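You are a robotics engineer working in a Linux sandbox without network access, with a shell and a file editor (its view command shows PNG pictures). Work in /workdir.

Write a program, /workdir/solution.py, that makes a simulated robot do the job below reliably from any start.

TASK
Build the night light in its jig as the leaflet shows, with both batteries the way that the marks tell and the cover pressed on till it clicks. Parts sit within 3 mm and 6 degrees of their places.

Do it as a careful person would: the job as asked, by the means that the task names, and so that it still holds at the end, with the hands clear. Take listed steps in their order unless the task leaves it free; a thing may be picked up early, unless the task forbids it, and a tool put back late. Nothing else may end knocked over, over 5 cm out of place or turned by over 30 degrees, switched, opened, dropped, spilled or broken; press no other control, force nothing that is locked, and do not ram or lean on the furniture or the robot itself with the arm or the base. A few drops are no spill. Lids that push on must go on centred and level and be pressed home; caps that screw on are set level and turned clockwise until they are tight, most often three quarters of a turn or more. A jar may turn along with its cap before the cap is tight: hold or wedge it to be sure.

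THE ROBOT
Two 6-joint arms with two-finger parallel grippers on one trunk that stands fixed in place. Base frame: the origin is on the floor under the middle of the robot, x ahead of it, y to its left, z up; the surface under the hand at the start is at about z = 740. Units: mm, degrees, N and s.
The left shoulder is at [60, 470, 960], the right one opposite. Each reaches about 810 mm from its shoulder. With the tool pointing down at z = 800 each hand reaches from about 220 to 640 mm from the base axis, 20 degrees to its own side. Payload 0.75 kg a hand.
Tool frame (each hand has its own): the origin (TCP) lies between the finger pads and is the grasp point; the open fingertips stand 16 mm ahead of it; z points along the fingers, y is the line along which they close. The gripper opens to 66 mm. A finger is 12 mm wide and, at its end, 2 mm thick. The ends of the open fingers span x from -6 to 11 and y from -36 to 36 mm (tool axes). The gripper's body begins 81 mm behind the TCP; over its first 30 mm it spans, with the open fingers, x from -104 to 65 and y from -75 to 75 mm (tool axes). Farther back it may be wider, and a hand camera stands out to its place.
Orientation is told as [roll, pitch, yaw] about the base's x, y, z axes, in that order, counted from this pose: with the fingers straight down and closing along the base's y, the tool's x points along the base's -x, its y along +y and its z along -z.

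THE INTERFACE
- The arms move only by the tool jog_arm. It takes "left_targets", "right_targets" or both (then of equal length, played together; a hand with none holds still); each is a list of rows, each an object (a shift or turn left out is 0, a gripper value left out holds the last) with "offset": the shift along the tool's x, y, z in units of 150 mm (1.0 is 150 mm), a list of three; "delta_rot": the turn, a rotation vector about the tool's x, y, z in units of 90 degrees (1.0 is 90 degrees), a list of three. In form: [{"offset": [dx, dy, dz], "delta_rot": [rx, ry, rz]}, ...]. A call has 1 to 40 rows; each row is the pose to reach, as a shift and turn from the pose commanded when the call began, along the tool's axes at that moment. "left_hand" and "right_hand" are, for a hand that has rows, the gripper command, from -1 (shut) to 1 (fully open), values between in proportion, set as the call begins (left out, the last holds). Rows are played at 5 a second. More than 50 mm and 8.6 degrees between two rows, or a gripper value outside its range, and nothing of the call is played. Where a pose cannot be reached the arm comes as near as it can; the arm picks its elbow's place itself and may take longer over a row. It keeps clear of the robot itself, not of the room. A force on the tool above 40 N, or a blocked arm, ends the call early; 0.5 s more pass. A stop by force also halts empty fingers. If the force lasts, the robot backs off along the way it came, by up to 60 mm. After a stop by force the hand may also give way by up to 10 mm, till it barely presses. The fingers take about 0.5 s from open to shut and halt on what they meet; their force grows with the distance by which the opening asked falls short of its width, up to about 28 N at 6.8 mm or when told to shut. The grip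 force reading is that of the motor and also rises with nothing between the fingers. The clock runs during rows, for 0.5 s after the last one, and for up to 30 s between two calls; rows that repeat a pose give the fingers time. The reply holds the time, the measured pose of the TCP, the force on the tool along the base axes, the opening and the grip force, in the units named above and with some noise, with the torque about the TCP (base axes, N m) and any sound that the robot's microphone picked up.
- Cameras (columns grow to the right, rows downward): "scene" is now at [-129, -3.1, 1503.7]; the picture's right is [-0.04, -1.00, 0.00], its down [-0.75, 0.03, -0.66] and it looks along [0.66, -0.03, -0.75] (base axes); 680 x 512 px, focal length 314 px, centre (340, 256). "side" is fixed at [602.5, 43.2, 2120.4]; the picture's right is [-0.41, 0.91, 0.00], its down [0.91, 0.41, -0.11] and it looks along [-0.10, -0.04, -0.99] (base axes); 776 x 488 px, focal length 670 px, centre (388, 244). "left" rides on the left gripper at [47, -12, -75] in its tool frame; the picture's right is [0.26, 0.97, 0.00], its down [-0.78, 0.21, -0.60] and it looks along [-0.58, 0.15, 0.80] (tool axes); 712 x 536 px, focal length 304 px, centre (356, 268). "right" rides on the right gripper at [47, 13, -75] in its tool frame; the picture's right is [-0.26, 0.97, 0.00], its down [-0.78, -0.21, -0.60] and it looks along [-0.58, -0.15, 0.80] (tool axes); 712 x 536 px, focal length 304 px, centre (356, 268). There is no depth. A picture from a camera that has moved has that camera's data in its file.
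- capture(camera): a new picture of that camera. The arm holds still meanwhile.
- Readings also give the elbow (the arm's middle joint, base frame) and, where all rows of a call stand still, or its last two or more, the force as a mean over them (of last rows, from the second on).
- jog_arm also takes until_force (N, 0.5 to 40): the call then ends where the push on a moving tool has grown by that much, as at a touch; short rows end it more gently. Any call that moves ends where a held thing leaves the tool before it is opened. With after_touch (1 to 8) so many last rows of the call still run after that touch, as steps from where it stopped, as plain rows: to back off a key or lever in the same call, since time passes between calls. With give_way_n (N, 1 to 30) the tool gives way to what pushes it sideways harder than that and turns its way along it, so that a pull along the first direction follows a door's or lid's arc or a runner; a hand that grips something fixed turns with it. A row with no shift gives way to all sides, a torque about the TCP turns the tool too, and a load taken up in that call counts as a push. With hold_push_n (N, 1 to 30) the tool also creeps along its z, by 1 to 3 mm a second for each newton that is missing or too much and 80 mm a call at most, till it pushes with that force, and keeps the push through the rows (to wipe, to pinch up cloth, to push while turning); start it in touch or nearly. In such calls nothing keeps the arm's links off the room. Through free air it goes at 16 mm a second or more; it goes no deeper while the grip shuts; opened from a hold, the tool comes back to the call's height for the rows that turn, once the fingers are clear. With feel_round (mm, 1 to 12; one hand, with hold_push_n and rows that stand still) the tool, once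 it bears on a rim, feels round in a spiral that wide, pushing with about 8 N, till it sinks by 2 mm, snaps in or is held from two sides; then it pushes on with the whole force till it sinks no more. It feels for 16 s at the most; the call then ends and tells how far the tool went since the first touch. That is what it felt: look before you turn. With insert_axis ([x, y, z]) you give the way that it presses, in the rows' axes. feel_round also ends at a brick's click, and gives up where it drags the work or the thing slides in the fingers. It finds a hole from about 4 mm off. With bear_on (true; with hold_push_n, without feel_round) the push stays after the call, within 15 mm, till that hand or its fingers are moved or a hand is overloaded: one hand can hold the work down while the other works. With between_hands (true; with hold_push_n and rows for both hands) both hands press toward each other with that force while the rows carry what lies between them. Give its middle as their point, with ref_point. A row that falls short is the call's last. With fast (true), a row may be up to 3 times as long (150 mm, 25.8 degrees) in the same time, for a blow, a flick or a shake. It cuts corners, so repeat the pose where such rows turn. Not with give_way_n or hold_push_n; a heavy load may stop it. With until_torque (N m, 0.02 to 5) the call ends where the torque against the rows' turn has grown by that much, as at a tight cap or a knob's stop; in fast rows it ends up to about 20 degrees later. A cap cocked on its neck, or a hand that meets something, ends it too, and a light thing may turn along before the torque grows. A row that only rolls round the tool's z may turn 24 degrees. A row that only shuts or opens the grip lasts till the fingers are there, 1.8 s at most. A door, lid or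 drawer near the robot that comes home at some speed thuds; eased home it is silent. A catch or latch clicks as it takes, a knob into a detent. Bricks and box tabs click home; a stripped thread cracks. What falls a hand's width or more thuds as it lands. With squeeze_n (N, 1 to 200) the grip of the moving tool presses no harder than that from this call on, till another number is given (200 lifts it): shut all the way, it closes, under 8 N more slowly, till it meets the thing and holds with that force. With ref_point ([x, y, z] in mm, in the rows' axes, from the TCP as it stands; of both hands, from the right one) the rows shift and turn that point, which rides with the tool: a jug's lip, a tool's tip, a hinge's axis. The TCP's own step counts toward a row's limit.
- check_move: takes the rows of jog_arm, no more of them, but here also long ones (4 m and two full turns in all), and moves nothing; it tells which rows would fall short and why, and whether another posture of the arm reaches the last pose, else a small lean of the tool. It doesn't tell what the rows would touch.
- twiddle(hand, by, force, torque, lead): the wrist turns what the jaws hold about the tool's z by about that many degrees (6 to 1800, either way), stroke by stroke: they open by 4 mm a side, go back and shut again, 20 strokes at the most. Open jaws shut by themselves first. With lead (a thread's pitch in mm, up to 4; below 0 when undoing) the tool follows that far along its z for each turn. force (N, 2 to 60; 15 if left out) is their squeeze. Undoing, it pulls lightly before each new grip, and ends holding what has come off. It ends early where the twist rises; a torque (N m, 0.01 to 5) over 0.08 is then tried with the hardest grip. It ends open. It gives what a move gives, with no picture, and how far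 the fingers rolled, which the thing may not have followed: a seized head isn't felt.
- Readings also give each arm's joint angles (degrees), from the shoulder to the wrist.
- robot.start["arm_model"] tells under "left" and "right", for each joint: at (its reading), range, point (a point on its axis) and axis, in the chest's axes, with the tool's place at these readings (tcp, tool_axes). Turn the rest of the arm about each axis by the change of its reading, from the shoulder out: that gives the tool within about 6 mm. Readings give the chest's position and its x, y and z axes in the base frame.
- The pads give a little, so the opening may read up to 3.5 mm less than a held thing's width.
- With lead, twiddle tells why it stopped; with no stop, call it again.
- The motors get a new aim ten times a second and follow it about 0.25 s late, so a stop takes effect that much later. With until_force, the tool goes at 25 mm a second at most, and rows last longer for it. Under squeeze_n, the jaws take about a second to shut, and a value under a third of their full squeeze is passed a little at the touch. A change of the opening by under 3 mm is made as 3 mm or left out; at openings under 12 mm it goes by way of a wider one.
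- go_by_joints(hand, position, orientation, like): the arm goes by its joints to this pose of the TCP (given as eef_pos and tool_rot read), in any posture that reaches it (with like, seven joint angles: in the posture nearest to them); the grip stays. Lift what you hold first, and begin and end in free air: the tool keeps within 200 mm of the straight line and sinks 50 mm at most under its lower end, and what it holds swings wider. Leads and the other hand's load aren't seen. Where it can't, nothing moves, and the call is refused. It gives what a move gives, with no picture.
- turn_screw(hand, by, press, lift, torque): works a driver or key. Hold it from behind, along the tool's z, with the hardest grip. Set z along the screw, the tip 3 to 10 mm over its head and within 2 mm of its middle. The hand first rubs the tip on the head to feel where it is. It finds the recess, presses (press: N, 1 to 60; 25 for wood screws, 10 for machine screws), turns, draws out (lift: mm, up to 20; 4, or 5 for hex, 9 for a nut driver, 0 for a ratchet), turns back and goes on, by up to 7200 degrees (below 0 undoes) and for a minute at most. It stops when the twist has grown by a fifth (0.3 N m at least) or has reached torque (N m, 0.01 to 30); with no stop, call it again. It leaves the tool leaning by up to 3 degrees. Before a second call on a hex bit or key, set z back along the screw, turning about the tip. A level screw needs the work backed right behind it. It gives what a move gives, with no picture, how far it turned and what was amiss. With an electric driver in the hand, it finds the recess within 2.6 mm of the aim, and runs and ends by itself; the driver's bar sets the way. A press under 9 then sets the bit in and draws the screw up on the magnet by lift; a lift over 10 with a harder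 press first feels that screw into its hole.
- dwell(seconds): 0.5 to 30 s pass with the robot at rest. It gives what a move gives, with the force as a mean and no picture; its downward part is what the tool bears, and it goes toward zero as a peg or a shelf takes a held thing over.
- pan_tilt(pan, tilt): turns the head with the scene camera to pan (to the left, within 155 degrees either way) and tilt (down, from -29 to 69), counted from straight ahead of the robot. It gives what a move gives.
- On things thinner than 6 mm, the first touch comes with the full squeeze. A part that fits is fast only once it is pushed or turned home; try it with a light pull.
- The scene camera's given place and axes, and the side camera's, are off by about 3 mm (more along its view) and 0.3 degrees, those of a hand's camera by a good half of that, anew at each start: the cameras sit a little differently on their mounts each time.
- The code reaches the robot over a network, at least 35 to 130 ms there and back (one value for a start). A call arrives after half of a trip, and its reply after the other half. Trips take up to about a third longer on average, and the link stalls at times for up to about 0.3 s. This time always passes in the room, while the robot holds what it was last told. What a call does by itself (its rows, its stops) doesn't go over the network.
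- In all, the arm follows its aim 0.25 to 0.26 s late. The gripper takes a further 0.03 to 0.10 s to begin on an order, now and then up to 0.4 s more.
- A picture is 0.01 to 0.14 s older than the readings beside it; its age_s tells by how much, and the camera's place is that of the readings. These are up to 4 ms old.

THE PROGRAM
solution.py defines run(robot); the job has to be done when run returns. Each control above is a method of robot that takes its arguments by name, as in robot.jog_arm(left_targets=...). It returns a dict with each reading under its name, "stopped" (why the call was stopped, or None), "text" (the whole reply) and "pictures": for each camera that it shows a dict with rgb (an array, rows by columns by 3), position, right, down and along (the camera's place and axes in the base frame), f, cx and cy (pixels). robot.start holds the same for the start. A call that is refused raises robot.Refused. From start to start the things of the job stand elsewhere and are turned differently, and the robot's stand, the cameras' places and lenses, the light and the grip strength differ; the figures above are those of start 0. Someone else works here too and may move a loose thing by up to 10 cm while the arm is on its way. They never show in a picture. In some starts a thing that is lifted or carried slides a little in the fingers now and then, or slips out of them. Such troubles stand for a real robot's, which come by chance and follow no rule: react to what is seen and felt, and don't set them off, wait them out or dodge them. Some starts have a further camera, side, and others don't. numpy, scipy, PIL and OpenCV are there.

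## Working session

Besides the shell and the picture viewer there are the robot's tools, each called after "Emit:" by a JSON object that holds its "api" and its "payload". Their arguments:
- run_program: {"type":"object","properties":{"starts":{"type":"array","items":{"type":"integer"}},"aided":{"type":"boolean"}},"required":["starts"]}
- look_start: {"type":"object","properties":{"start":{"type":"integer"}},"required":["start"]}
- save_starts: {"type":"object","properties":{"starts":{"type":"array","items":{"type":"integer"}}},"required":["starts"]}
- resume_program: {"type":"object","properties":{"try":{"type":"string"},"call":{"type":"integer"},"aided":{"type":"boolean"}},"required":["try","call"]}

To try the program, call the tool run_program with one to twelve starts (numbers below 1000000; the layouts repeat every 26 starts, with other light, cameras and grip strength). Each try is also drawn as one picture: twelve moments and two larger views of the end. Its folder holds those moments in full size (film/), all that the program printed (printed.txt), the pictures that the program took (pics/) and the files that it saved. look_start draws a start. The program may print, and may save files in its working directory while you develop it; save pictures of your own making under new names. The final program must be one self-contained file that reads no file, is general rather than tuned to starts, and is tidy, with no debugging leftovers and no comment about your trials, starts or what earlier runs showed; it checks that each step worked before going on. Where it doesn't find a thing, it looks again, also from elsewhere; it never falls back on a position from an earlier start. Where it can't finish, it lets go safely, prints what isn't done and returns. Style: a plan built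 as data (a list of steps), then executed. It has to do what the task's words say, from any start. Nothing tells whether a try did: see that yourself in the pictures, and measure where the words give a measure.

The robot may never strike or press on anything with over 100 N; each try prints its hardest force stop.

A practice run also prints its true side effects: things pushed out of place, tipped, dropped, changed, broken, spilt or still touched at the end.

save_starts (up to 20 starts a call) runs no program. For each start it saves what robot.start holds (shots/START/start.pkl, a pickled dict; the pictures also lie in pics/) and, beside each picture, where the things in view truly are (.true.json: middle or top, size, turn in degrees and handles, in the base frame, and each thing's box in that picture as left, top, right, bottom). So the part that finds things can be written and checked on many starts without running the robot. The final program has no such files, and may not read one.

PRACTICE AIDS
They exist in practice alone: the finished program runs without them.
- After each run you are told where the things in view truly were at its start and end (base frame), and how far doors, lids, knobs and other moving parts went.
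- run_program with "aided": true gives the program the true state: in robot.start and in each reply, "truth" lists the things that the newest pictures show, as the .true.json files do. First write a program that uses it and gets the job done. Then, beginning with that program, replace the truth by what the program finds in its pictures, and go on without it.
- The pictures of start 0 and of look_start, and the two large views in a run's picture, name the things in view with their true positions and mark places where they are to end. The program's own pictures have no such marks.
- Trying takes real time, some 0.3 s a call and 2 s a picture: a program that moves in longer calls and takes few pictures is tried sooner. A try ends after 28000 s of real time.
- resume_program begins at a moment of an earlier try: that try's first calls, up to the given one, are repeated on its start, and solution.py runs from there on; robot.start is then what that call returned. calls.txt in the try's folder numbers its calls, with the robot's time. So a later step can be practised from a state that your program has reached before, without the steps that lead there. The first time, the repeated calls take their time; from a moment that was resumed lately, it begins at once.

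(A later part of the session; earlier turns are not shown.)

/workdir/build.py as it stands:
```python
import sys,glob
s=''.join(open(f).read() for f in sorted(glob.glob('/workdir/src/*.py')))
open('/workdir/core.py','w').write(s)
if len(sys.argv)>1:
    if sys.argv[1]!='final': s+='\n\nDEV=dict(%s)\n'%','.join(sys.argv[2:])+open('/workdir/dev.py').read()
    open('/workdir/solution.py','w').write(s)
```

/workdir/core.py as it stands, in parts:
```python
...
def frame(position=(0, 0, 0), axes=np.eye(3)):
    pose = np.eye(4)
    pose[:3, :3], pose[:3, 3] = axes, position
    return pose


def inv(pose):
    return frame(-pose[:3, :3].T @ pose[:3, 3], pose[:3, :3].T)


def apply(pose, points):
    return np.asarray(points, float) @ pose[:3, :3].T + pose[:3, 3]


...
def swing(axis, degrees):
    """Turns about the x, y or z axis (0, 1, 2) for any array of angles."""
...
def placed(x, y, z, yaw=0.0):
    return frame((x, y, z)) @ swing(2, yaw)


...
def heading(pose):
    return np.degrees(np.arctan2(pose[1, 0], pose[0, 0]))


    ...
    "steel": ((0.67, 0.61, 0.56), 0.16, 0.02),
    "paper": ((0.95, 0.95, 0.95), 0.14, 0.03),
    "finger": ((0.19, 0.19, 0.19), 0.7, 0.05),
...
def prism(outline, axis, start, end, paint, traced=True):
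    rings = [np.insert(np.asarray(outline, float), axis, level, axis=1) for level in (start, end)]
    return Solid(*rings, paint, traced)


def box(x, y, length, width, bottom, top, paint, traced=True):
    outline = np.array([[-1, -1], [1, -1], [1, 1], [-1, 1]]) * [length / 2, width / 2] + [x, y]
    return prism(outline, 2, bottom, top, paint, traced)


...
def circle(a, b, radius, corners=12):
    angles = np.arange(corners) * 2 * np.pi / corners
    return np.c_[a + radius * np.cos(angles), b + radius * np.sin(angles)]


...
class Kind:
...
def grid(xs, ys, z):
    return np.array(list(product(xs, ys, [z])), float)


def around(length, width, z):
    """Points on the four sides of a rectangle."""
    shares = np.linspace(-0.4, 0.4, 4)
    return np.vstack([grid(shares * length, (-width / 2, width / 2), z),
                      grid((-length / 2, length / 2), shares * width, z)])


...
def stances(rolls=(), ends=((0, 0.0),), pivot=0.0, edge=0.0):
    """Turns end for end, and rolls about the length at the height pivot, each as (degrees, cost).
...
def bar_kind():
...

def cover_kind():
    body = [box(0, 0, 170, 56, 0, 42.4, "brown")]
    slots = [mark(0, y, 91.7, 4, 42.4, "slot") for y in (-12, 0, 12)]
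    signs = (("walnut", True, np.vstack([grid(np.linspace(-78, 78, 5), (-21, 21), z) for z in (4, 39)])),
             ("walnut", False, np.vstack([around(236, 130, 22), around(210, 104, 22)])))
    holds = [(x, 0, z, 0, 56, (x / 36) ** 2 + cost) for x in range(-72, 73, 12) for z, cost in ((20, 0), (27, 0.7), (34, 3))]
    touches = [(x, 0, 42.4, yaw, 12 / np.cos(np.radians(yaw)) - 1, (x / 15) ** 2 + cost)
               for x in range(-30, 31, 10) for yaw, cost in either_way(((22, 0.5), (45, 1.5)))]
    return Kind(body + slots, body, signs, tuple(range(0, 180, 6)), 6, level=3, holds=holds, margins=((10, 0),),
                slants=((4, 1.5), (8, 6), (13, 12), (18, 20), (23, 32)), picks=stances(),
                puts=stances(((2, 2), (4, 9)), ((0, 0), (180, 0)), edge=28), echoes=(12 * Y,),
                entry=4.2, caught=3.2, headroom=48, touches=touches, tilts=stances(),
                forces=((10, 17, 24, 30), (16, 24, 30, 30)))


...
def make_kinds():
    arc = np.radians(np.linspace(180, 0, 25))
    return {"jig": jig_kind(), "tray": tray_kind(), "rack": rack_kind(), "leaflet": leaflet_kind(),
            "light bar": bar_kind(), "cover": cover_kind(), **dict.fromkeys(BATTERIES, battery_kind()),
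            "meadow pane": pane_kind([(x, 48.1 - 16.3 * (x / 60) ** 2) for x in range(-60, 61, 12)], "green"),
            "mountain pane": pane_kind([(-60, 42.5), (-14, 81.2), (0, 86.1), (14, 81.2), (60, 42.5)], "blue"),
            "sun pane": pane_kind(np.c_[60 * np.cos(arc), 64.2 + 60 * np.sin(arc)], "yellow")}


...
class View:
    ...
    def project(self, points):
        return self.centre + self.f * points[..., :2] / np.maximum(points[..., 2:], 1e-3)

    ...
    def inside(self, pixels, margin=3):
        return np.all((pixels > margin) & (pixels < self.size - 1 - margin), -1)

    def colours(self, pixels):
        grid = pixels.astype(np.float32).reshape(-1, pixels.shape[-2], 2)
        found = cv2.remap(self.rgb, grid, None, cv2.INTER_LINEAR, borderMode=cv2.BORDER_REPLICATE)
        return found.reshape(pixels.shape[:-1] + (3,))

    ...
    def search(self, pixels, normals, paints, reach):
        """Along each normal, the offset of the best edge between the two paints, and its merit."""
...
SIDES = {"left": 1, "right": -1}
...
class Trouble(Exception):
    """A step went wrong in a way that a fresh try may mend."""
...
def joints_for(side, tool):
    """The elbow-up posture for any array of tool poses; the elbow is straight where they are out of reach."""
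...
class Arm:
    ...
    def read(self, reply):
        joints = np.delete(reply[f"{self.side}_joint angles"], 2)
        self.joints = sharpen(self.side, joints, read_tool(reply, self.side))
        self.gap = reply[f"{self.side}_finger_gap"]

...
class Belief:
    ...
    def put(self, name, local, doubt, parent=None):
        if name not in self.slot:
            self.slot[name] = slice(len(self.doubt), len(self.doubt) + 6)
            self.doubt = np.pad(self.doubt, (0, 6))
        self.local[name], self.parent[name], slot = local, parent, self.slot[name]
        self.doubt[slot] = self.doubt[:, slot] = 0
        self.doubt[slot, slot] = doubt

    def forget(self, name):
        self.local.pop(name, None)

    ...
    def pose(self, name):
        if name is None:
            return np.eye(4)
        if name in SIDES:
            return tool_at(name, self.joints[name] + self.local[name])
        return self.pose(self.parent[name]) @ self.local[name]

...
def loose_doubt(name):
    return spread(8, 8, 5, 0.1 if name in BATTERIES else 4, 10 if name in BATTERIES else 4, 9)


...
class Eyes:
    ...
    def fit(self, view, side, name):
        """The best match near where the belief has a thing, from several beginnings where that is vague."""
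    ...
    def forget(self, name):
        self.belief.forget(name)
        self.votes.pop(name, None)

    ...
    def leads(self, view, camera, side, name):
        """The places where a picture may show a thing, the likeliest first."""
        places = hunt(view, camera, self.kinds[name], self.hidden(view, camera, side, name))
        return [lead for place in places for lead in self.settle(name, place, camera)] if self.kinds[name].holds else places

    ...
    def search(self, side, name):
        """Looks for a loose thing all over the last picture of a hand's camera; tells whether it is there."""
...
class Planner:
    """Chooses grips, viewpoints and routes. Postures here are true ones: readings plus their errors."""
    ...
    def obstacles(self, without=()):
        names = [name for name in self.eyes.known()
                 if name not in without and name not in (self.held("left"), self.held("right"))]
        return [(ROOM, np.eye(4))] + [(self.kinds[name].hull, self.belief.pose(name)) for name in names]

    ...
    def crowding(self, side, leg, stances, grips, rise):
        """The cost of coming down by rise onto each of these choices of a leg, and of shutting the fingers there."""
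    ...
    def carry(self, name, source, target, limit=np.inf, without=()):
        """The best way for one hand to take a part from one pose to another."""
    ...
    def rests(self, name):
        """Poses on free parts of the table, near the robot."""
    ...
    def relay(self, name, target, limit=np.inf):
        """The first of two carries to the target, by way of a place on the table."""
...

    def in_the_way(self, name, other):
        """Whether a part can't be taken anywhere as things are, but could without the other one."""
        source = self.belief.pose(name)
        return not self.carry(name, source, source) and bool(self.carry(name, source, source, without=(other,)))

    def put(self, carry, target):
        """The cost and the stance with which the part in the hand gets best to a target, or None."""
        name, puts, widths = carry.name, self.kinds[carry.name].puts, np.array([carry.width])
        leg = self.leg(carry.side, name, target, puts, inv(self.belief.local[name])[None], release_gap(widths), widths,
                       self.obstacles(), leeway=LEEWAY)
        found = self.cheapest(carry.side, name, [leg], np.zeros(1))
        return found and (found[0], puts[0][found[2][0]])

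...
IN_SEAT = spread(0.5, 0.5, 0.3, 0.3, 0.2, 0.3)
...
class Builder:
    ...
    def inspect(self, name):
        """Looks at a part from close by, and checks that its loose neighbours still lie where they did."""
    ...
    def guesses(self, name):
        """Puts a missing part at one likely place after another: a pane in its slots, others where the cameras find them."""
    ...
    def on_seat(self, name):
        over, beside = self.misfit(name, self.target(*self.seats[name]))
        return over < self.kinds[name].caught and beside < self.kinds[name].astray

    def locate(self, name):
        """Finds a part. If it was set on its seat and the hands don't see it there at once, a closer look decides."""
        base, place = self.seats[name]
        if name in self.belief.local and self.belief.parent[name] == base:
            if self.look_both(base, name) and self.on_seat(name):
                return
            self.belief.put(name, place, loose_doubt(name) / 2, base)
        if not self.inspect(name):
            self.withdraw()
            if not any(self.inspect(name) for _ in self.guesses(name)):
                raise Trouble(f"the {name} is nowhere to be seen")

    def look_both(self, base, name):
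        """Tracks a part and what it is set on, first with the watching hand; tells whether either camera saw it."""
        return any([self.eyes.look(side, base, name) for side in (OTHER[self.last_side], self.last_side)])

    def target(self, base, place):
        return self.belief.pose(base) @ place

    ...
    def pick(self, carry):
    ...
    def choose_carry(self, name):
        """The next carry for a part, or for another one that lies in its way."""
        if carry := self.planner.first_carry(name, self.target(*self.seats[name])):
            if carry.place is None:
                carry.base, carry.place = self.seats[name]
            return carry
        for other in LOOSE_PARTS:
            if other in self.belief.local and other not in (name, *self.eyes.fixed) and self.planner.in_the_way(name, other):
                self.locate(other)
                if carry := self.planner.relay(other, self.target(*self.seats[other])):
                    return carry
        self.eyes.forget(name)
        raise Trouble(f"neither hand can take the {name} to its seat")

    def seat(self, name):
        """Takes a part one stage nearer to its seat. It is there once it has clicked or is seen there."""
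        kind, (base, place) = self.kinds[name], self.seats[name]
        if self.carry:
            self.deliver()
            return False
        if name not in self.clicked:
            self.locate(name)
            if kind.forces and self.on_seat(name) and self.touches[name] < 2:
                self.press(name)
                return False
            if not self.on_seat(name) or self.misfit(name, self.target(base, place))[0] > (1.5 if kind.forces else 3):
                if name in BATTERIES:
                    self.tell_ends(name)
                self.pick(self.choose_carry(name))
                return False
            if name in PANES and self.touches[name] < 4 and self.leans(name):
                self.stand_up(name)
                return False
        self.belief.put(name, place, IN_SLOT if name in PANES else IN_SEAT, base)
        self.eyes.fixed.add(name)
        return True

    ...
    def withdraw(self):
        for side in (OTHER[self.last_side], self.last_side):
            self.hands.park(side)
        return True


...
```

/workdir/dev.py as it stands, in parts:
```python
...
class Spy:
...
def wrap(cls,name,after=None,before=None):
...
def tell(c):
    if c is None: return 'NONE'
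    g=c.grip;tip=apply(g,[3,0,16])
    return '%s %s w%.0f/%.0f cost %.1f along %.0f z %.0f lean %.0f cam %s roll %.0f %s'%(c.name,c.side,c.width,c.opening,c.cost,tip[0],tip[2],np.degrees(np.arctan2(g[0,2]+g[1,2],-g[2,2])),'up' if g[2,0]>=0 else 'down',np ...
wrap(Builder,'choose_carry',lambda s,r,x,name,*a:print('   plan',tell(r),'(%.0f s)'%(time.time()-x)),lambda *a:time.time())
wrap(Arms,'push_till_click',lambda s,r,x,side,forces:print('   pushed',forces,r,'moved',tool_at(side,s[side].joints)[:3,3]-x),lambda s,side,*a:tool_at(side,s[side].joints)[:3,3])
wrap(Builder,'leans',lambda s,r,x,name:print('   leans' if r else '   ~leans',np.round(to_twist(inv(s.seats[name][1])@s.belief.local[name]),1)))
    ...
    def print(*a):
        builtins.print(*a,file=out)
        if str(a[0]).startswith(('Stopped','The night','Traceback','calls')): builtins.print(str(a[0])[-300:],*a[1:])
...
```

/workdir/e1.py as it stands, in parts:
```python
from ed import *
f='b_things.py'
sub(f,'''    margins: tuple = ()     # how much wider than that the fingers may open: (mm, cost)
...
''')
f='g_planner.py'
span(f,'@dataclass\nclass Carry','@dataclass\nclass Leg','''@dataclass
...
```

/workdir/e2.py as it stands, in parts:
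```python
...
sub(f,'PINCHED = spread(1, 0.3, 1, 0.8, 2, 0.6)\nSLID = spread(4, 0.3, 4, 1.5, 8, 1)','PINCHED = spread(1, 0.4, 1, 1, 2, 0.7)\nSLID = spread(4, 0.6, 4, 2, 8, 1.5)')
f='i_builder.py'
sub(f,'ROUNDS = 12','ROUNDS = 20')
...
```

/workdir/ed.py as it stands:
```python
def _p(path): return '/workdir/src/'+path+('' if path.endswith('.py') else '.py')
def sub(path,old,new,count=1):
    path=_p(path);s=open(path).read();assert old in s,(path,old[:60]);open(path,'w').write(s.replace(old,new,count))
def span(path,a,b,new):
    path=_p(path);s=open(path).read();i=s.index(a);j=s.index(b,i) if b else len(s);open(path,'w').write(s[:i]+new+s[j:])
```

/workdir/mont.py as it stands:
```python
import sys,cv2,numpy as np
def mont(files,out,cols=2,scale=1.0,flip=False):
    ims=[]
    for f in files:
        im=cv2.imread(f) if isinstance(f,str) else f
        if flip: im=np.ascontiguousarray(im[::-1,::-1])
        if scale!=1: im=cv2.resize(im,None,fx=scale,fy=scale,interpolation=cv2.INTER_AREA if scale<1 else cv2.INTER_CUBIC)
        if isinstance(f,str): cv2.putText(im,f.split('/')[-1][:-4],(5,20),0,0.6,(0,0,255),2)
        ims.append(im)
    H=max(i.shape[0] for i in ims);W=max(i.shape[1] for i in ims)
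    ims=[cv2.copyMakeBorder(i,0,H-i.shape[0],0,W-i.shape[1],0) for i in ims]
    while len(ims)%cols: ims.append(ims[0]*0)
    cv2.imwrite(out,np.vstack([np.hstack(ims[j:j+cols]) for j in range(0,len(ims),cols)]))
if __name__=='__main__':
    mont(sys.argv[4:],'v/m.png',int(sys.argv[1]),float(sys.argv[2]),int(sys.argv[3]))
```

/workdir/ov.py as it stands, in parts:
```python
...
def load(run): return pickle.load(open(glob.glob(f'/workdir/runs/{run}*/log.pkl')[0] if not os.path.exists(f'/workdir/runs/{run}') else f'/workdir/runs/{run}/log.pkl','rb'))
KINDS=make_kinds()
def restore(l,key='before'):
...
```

View /workdir/v/m.png

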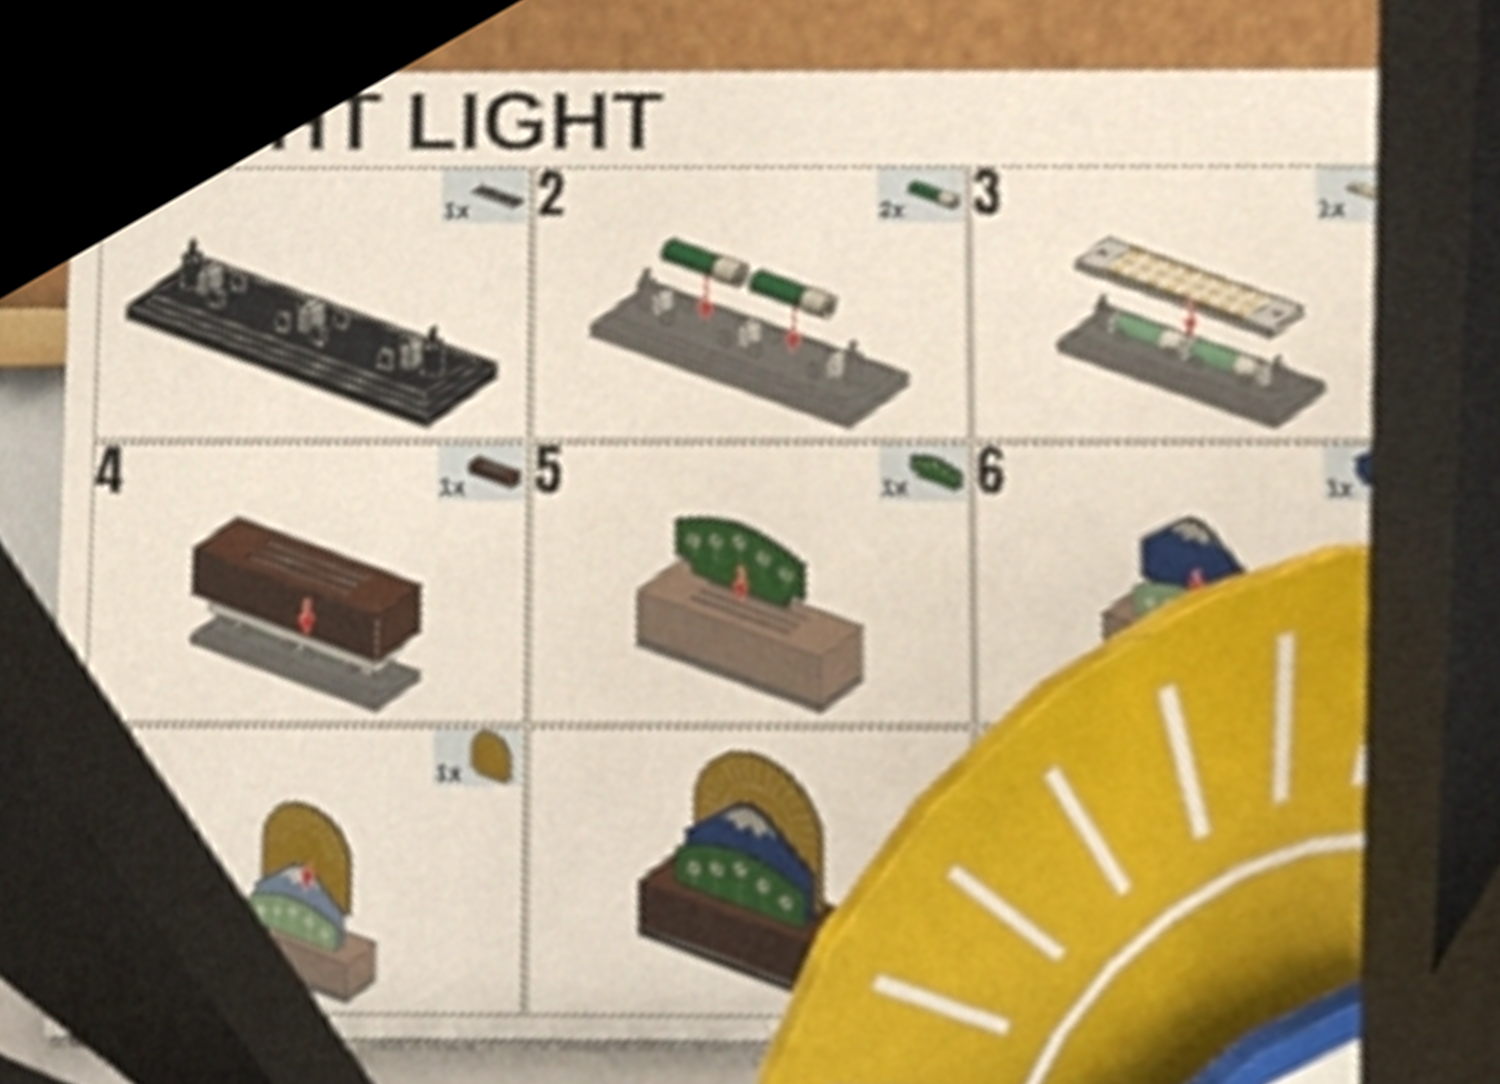

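```bash
cd /workdir && python - <<'E'
from ed import *
sub('a_geom','''    "paper":''','''    "zinc": ((0.60, 0.57, 0.55), 0.14, 0.025),
    "paper":''')
sub('b_things','''def cover_kind():''','''def upturned_bar_kind():
    """The light bar as a fall may leave it. It is held by one end, and put on the other so that it tips onto its back."""
    body = [box(0, 0, 152, 36, 0, 7, "zinc")]
    holes = [prism(circle(x, 0, 2.8), 2, 6.98, 7.02, "unknown") for x in (-68, 68)]
    signs = (("zinc", True, grid(np.linspace(-66, 66, 9), (-9, 0, 9), 7)), ("zinc", False, around(184, 64, 4)))
    holds = [(x, 0, z, 0, 36, cost) for x in (-56, -44, 44, 56) for z, cost in ((-2, 0), (1.5, 0.5))]
    tips = [(placed(0, 0, 0, end) @ frame(-76 * X) @ swing(1, -slope) @ frame((76, 0, 7)) @ swing(0, 180), slope / 5)
            for end, slope in product((0, 180), (40, 50, 60, 70))]
    return Kind(body + holes, body, signs, tuple(range(-180, 0, 6)), 4, level=0, holds=holds, margins=((11, 0), (6, 1)),
                picks=stances(), puts=tuple(map(np.array, zip(*tips))), headroom=28)


def cover_kind():''')
sub('b_things','''            "light bar": bar_kind(), "cover"''','''            "light bar": bar_kind(), "upturned light bar": upturned_bar_kind(),
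            "cover"''')
E
python build.py; cat > t_u.py <<'E'
from ov import *
L=load('028_start95')['looks'];N='upturned light bar'
for i in list(range(42,56)):
    l=L[i];e,v,p=restore(l,'after' if 'after' in l else 'before');side=l['side'];b=e.belief;e.forget('light bar');e.view=v
    if side=='scene':
        cam=v.pose;print(i,'scene',[(p[:3,3],round(heading(p))) for p in e.leads(v,cam,None,N)])
    else:
        cam=b.pose(side+' camera');r=e.search(side,N);print(i,side,r,(b.pose(N)[:3,3],round(heading(b.pose(N)))) if r else '',end=' ')
        if r: f=e.fit(v,side,N);print('%.2f of %.0f'%(f.share,f.expected),end=' ')
    P=placed(612,-90,740,-90);pts=apply(inv(cam)@P,grid((-40,0,40),(0,),7));px=v.project(pts)
    print(v.colours(px)[v.inside(px)].ravel())
E
python t_u.py
```

```text
42 right True (array([624.77, -94.45, 743.4 ]), -93) 0.88 of 85 [0.71 0.7  0.68 0.7  0.68 0.65 0.7  0.67 0.65]
43 scene [(array([614.35, -86.11, 740.  ]), -94), (array([615.69, -66.45, 740.  ]), -92), (array([499.8 , 292.69, 740.  ]), -28), (array([475.08, 281.19, 770.  ]), -28)]
[0.79 0.76 0.74 0.78 0.75 0.73 0.79 0.75 0.74]
44 right True (array([624.3 , -97.45, 742.39]), -95) 0.77 of 106 [0.63 0.61 0.61 0.66 0.64 0.63]
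45 right False  []
46 right True (array([625.86, -99.85, 739.12]), -94) 0.86 of 106 [0.74 0.73 0.7  0.76 0.74 0.71]
47 left False  [0.23 0.22 0.22 0.23 0.22 0.22 0.22 0.22 0.22]
48 left True (array([556.83, 358.95, 740.33]), -174) 0.72 of 26 [0.22 0.22 0.22]
49 left False  []
50 left False  []
51 right True (array([625.22, -93.02, 740.74]), -93) 0.89 of 71 [0.73 0.71 0.68 0.75 0.72 0.7  0.75 0.72 0.69]
52 right False  [0.72 0.69 0.66 0.26 0.27 0.28 0.24 0.24 0.26]
53 right False  []
54 right True (array([622.58, -95.22, 750.05]), -95) 0.86 of 126 [0.77 0.76 0.75 0.77 0.74 0.74 0.79 0.77 0.76]
55 scene [(array([614.38, -85.73, 740.  ]), -94), (array([615.61, -67.27, 740.  ]), -93), (array([541.04, 281.2 , 740.  ]), 178)]
[0.78 0.75 0.74 0.79 0.76 0.74 0.78 0.75 0.73]
```

```bash
cd /workdir && python - <<'E'
from ed import *
sub('a_geom','''((0.60, 0.57, 0.55), 0.14, 0.025)''','''((0.69, 0.67, 0.645), 0.12, 0.022)''')
sub('b_things',", 4, level=0, holds=holds",", 4, holds=holds")
sub('g_planner','''    def in_the_way(self''','''    def clear_off(self, name):
        """The best carry of a part to any free place on the table."""
        best = None
        for rest in self.rests(name):
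            if carry := self.carry(name, self.belief.pose(name), rest, best.cost - 0.5 if best else np.inf):
                best, carry.place = carry, rest
        return best

    def in_the_way(self''')
span('i_builder','    def locate(self, name):','    def look_both','''    def locate(self, name):
        """Tells whether a part can be found. If it was set on its seat and isn't seen there at once, a closer look decides."""
        base = self.belief.parent[name] if name in self.belief.local else None
        if base and base == self.seats[name][0]:
            if self.look_both(base, name) and self.on_seat(name):
                return True
            self.belief.put(name, self.seats[name][1], loose_doubt(name) / 2, base)
        if self.inspect(name):
            return True
        self.withdraw()
        return any(self.inspect(name) for _ in self.guesses(name))

''')
sub('i_builder','''                self.locate(other)
                if carry := self.planner.relay(other, self.target(*self.seats[other])):
''','''                if carry := self.locate(other) and self.planner.relay(other, self.target(*self.seats[other])):
''')
sub('i_builder','''    def seat(self, name):''','''    def turn_up(self, name):
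        """Looks whether a missing part lies on its face, and takes it up to tip it over."""
        upturned = f"upturned {name}"
        if upturned not in self.kinds or not self.locate(upturned):
            raise Trouble(f"the {name} is nowhere to be seen")
        if not (carry := self.planner.clear_off(upturned)):
            raise Trouble(f"neither hand can turn the {name} over")
        self.pick(carry)

    def seat(self, name):''')
sub('i_builder','''            self.locate(name)
            if kind.forces and''','''            self.eyes.forget(f"upturned {name}")
            if not self.locate(name):
                self.turn_up(name)
                return False
            if kind.forces and''')
s=open('dev.py').read()
s=s.replace("wrap(Arms,'push_till","wrap(Planner,'clear_off',lambda s,r,x,name,*a:print('   plan',tell(r),'(%.0f s)'%(time.time()-x)),lambda *a:time.time())\nwrap(Arms,'push_till")
open('dev.py','w').write(s)
E
python build.py; python t_u.py | grep -v '^\[' | cut -c1-200; cat > t_u2.py <<'E'
from ov import *
import time
L=load('028_start95')['looks'];N='upturned light bar'
e,v,p=restore(L[51],'after');b=e.belief;e.forget('light bar');P=Planner(e)
for pose in (placed(625,-95,740,-93),placed(420,-60,740,-40),placed(550,160,748,-80),placed(350,0,740,0),placed(660,100,740,-90)):
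    b.put(N,pose,loose_doubt(N));t=time.time();c=P.clear_off(N)
    if not c: print('none',time.time()-t);continue
    b.put(N,inv(c.grip),IN_SEAT,c.side+' hand');put=P.put(c,c.place);T=c.place@put[1]@c.grip
    print(c.side,'%.1f'%c.cost,apply(c.grip,[3,0,16]),'rest',c.place[:2,3],heading(c.place),'put',put[0],'slope %.0f'%np.degrees(np.arcsin(abs(put[1][2,0]))),'tool z',T[:3,2],T[:3,3],joints_for(c.side,T),'%.0f s'%(time.time()-t))
E
python t_u2.py
```

```text
42 right True (array([624.19, -95.27, 744.59]), -93) 0.88 of 85 [0.71 0.7  0.68 0.7  0.68 0.65 0.7  0.67 0.65]
43 scene [(array([539.78, 280.  , 740.  ]), -180), (array([610.58, -89.55, 740.  ]), -92), (array([479.65, 292.43, 740.  ]), -22), (array([473.12, 289.3 , 748.18]), -22)]
44 right True (array([624.18, -98.11, 742.82]), -95) 0.76 of 107 [0.63 0.61 0.61 0.66 0.64 0.63]
45 right False  []
46 right True (array([626.89, -89.84, 738.44]), -94) 0.85 of 57 [0.74 0.73 0.7  0.76 0.74 0.71]
47 left False  [0.23 0.22 0.22 0.23 0.22 0.22 0.22 0.22 0.22]
48 left False  [0.22 0.22 0.22]
49 left False  []
50 left False  []
51 right True (array([624.98, -93.11, 741.17]), -93) 0.91 of 71 [0.73 0.71 0.68 0.75 0.72 0.7  0.75 0.72 0.69]
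52 right False  [0.72 0.69 0.66 0.26 0.27 0.28 0.24 0.24 0.26]
53 right False  []
54 right True (array([624.01, -94.96, 746.15]), -94) 0.83 of 115 [0.77 0.76 0.75 0.77 0.74 0.74 0.79 0.77 0.76]
55 scene [(array([539.57, 280.  , 740.  ]), -180), (array([610.21, -90.23, 740.  ]), -92), (array([479.71, 292.66, 740.  ]), -25), (array([473.03, 289.45, 748.38]), -25)]
none 0.489898681640625
right 14.4 [42.  0.  4.] rest [ 340. -120.] -59.99999999999999 put 12.115475126702568 slope 60 tool z [-0.5   0.87  0.  ] [ 338.2  -116.88  846.69] [  25.48   50.1    99.87   86.09   92.26 -150.04] 1 s
none 0.5324411392211914
right 18.2 [56.   0.   1.5] rest [340. -60.] -59.99999999999999 put 15.331138117011673 slope 70 tool z [-0.47  0.81  0.34] [330.02 -42.71 863.27] [  36.04   61.54   86.76  105.77  103.83 -147.44] 1 s
none 0.4717848300933838
```

```bash
cd /workdir && cat > t_u3.py <<'E'
from ov import *
import time,dataclasses
L=load('028_start95')['looks'];N='upturned light bar'
KINDS[N]=dataclasses.replace(KINDS[N],puts=stances(),holds=[(x,0,-2,0,36,0) for x in (-56,-44,44,56)],margins=((11,0),))
e,v,p=restore(L[51],'after');b=e.belief;e.forget('light bar');P=Planner(e)
for s in SIDES: b.local[s]*=0
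t=time.time()
for slope in (50,60,70):
  tip=frame(-76*X)@swing(1,-slope)@frame((76,0,7))@swing(0,180)
  for x,y in product((340,400),(-180,-120,-60,0)):
    out=''
    for yaw in range(-180,180,30):
        c=P.carry(N,placed(360,-120,740,-90),placed(x,y,740,yaw)@tip);out+=' %4.0f'%c.cost if c else '    -'
    print(slope,x,'%4d'%y,out)
print(time.time()-t)
E
python t_u3.py
```

```text
50 340 -180     -    -    -    -    -    -    -    -    -    -    -    -
50 340 -120     -    -    -    -    -    -    -    -    -    -    -    -
50 340  -60     -    -    -    -    -    -    -    -    -    -    -    -
50 340    0     -    -    -    -    -    -    -    -    -    -    -    -
50 400 -180     -    -    -    -    -    -    -    -    -    -    -    -
50 400 -120     -    -    -    -    -    -    -    -    -    -    -    -
50 400  -60     -    -    -    -    -    -    -    -    -    -    -    -
50 400    0     -    -    -    -    -    -    -    -    -    -    -    -
60 340 -180     -    -    -    -    -    -    -    -    -    -    -    -
60 340 -120     -    -    -    -    -    -    -    -    -    -    -    -
60 340  -60     -    -    -    -    -    -    -    -    -    -    -    -
60 340    0     -    -    -    -    -    -    -    -    -    -    -    -
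60 400 -180     -    -    -    -    -    -    -    -    -    -    -    -
60 400 -120     -    -    -    -    -    -    -    -    -    -    -    -
60 400  -60     -    -    -    -    -    -    -    -    -    -    -    -
60 400    0     -    -    -    -    -    -    -    -    -    -    -    -
70 340 -180     -    -    -    -    -    -    -    -    -    -    -    -
70 340 -120     -    -    -    -    -    -    -    -    -    -    -    -
70 340  -60     -    -    -    -    -    -    -    -    -    -    -    -
70 340    0     -    -    -    -    -    -    -    -    -    -    -    -
70 400 -180     -    -    -    -    -    -    -    -    -    -    -    -
70 400 -120     -    -    -    -    -    -    -    -    -    -    -    -
70 400  -60     -    -    -    -    -    -    -    -    -    -    -    -
70 400    0     -    -    -    -    -    -    -    -    -    -    -    -
3.7284185886383057
```

```bash
cd /workdir && cat > t_u3.py <<'E'
from ov import *
import time,dataclasses
L=load('028_start95')['looks'];N='upturned light bar'
KINDS[N]=dataclasses.replace(KINDS[N],puts=stances(),holds=[(56,0,-2,0,36,0)],margins=((11,0),))
e,v,p=restore(L[51],'after');b=e.belief;e.forget('light bar');P=Planner(e)
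for s in SIDES: b.local[s]*=0
g,o,w,c=P.grips[N];obs=P.obstacles((N,))
lean=np.round(np.degrees(np.arctan2(-g[:,0,2],-g[:,2,2])));cam=g[:,2,0]>=0
def cost(pose,side='right'):
    leg=P.leg(side,N,pose,stances(),g,o,w,obs);i=np.arange(len(g))
    return leg.costs[0]+P.crowding(side,leg,0*i,i,28)
sel=[i for up in (1,0) for i in np.argsort(lean) if cam[i]==up and 18<=lean[i]<=60]
print(' '*16,' '.join('%3.0f%s'%(lean[i],'du'[int(cam[i])]) for i in sel))
def show(label,r):
    if np.isfinite(r[sel]).any(): print('%-16s'%label,' '.join('%4.0f'%r[i] if np.isfinite(r[i]) else '   -' for i in sel))
for x,y in ((340,-60),(400,-60),(400,60)):
    for yaw in range(-180,180,30): show('flat %d %d %d'%(x,y,yaw),cost(placed(x,y,740,yaw)))
for slope in (55,70):
  tip=frame(-76*X)@swing(1,-slope)@frame((76,0,7))@swing(0,180)
  tip=frame(76*X)@swing(1,slope-180)@frame((76,0,-7))
  for x,y in ((340,-180),(340,-60),(400,-60),(400,60)):
    for yaw in range(-180,180,30): show('%d %d %d %d'%(slope,x,y,yaw),cost(placed(x,y,740,yaw)@tip))
print(tip,apply(tip,[(-76,0,0),(76,0,0),(-76,0,7),(76,0,7)]))
tip=frame(-76*X)@swing(1,-slope)@frame((76,0,7))@swing(0,180);print(apply(tip,[(-76,0,0),(76,0,0),(-76,0,7),(76,0,7)]))
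E
python t_u3.py
```

```text
                  18u  24u  30u  36u  42u  48u  54u  60u  18d  24d  30d  36d  42d  48d  54d  60d
55 340 -180 -60     -    -    -    -    -    1    0    0    -    -    -    -    -    1    0    0
55 340 -180 -30     -    -    -    -    -    0    0    0    -    -    -    -    -    -    -    -
55 340 -180 0       -    -    -    -    -    2    1    0    -    -    -    -    -    -    -    -
55 340 -180 90      -    -    -    -    4    2    1    0    -    -    -    -    1    1    1    0
55 340 -180 120     -    -    -    0    0    0    0    0    -    -    -    -    0    0    0    0
55 340 -180 150     -    -    -    3    1    1    0    0    -    -    -    -    -    1    -    0
55 340 -60 -30      -    -    -    -    -    0    0    0    -    -    -    -    -    -    -    -
55 340 -60 0        -    -    -    -    -    0    0    0    -    -    -    -    -    -    -    -
55 340 -60 30       -    -    -    -    -    -    -    3    -    -    -    -    -    -    -    -
55 340 -60 90       -    -    -    5    4    3    2    1    -    -    -    -    3    2    2    1
55 340 -60 120      1    0    0    0    0    0    0    0    -    -    -    -    0    0    0    0
55 340 -60 150      -    -    -   15    2    0    0    0    -    -    -    -    -    0    0    0
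55 400 -60 -30      -    -    -    -    -    0    0    0    -    -    -    -    -    0    0    0
55 400 -60 0        -    -    -    -    -    0    0    0    -    -    -    -    -    0    0    0
55 400 -60 90       -    4    3    2    2    1    1    1    -    -    -    -    2    1    1    1
55 400 -60 120      -    2    0    0    0    0    0    0    -    -    -    -    -    0    0    0
55 400 60 0         -    -    -    -    -    0    0    0    -    -    -    -    -    0    0    0
55 400 60 30        -    -    -    -    -    3    2    1    -    -    -    -    -    3    2    1
55 400 60 90        -    -    -    -    2    2    1    0    -    -    -    -    3    2    1    1
55 400 60 120       -    -    -    -   13    2    0    0    -    -    -    -    -    3    0    0
70 340 -180 -180    -    -    -    -    -    2    1    0    -    -    -    -    -    2    1    0
70 340 -180 -150    -    -    -    -    -    -    -    5    -    -    -    -    -    -    -    2
70 340 -180 -120    -    -    -    -    -    -    -    -    -    -    -    -    -    -    -    2
70 340 -180 -90     -    -    -    -    -    2    1    0    -    -    -    -    -    2    1    0
70 340 -180 -60     2    1    1    0    0    0    0    0    6    1    1    0    0    0    0    0
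70 340 -180 -30     -    5    0    0    0    0    0    0    -    -    0    0    0    -    0    0
70 340 -180 0       -    8    2    1    1    0    0    0    -    -    1    3    -    -    0    0
70 340 -180 30      -    -    -    -    -    -    -    5    -    -    -    -    -    -    -    -
70 340 -180 90      -    4    2    1    1    0    0    0    6    1    1    1    1    0    0    0
70 340 -180 120     0    0    0    0    0    0    0    0    4    0    0    0    0    0    0    0
70 340 -180 150     2    1    0    0    0    0    0    0    6    1    0    0    0    0    0    0
70 340 -60 -180     -    -    -    -    -    -    -    2    -    -    -    -    -    -    -    2
70 340 -60 -60      -    -    -    -    5    2    1    0    -    -    -    -    7    2    1    0
70 340 -60 -30      -    5    0    0    0    0    0    0    -    -    0    0    0    -    0    0
70 340 -60 0        -    5    0    0    0    0    0    0    -    -    0    3    -    -    0    0
70 340 -60 30       -    -    -    -    -    2    2    1    -    -    -    -    -    -    2    1
70 340 -60 90       -    -    3    2    2    1    0    0    -    -    3    2    2    1    0    0
70 340 -60 120      0    0    0    0    0    0    0    0    5    0    0    0    0    0    0    0
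70 340 -60 150      2    0    0    0    0    0    0    0    7    1    0    0    0    0    0    0
70 400 -60 -60      -    -    -    -    -    -    8    2    -    -    -    -    -    -   17    2
70 400 -60 -30      3    0    0    0    0    0    0    0    -    0    0    0    0    0    0    0
70 400 -60 0        -    6    1    0    0    0    0    0    -    -    1    0    0    0    0    0
70 400 -60 30       -    -    -    -    -    3    3    2    -    -    -    -    -    -    3    3
70 400 -60 90       3    2    2    1    1    0    0    0    7    2    2    1    1    0    0    0
70 400 -60 120      0    0    0    0    0    0    0    0    5    0    0    0    0    0    0    0
70 400 -60 150      -    -    -   13    1    0    0    0    -    -    -   24    2    0    0    0
70 400 60 0         -    6    0    0    0    0    0    0    -    -    0    0    0    0    0    0
70 400 60 30        -    -    -    2    1    1    1    0    -    -    -    2    1    1    1    1
70 400 60 90        -    3    2    1    1    0    0    0    -    3    2    1    1    0    0    0
70 400 60 120       -   22    3    1    0    0    0    0    -    -    5    1    0    0    0    0
[[-0.34  0.   -0.94 56.58]
 [ 0.    1.    0.    0.  ]
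 [ 0.94  0.   -0.34 73.81]
 [ 0.    0.    0.    1.  ]] [[ 82.58   0.     2.39]
 [ 30.59   0.   145.23]
 [ 76.     0.     0.  ]
 [ 24.01   0.   142.83]]
[[-82.58   0.     2.39]
 [-30.59   0.   145.23]
 [-76.    -0.     0.  ]
 [-24.01  -0.   142.83]]
```

```bash
cd /workdir && ls && wc -l src/*.py && cat build.py
```

```text
an11.py
an11b.py
an14.py
an4.py
an_f.py
an_g.py
an_h.py
an_n.py
an_s.py
an_t.py
base.py
build.py
core.py
dev.py
e1.py
e2.py
ed.py
ends.pkl
exp.py
lg.py
mont.py
offline.py
old
ov.py
pics
plot.py
rd.py
runs
sh.sh
shots
sm.sh
solution.py
src
srch.pkl
start0
sur.pkl
sur2.pkl
t1.py
t2.py
t3.py
t_all.sh
t_dbg.py
t_e2.py
t_ends.py
t_g.py
t_h.py
t_hunt.py
t_leaf.py
t_lean.py
t_lean2.py
t_lean3.py
t_lean4.py
t_ns.py
t_plan.py
t_r.py
t_s2.py
t_s3.py
t_s4.py
t_s5.py
t_s6.py
t_share.py
t_sur.py
t_u.py
t_u2.py
t_u3.py
t_up.py
t_v.py
t_w2.py
t_white.py
t_yaw.py
tv.pkl
v
view_starts.py
vis.py
   191 src/a_geom.py
   197 src/b_things.py
   197 src/c_vision.py
   227 src/d_arms.py
   101 src/e_belief.py
   278 src/f_eyes.py
   289 src/g_planner.py
    90 src/h_hands.py
   452 src/i_builder.py
  2022 total
import sys,glob
s=''.join(open(f).read() for f in sorted(glob.glob('/workdir/src/*.py')))
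open('/workdir/core.py','w').write(s)
if len(sys.argv)>1:
    if sys.argv[1]!='final': s+='\n\nDEV=dict(%s)\n'%','.join(sys.argv[2:])+open('/workdir/dev.py').read()
    open('/workdir/solution.py','w').write(s)
```

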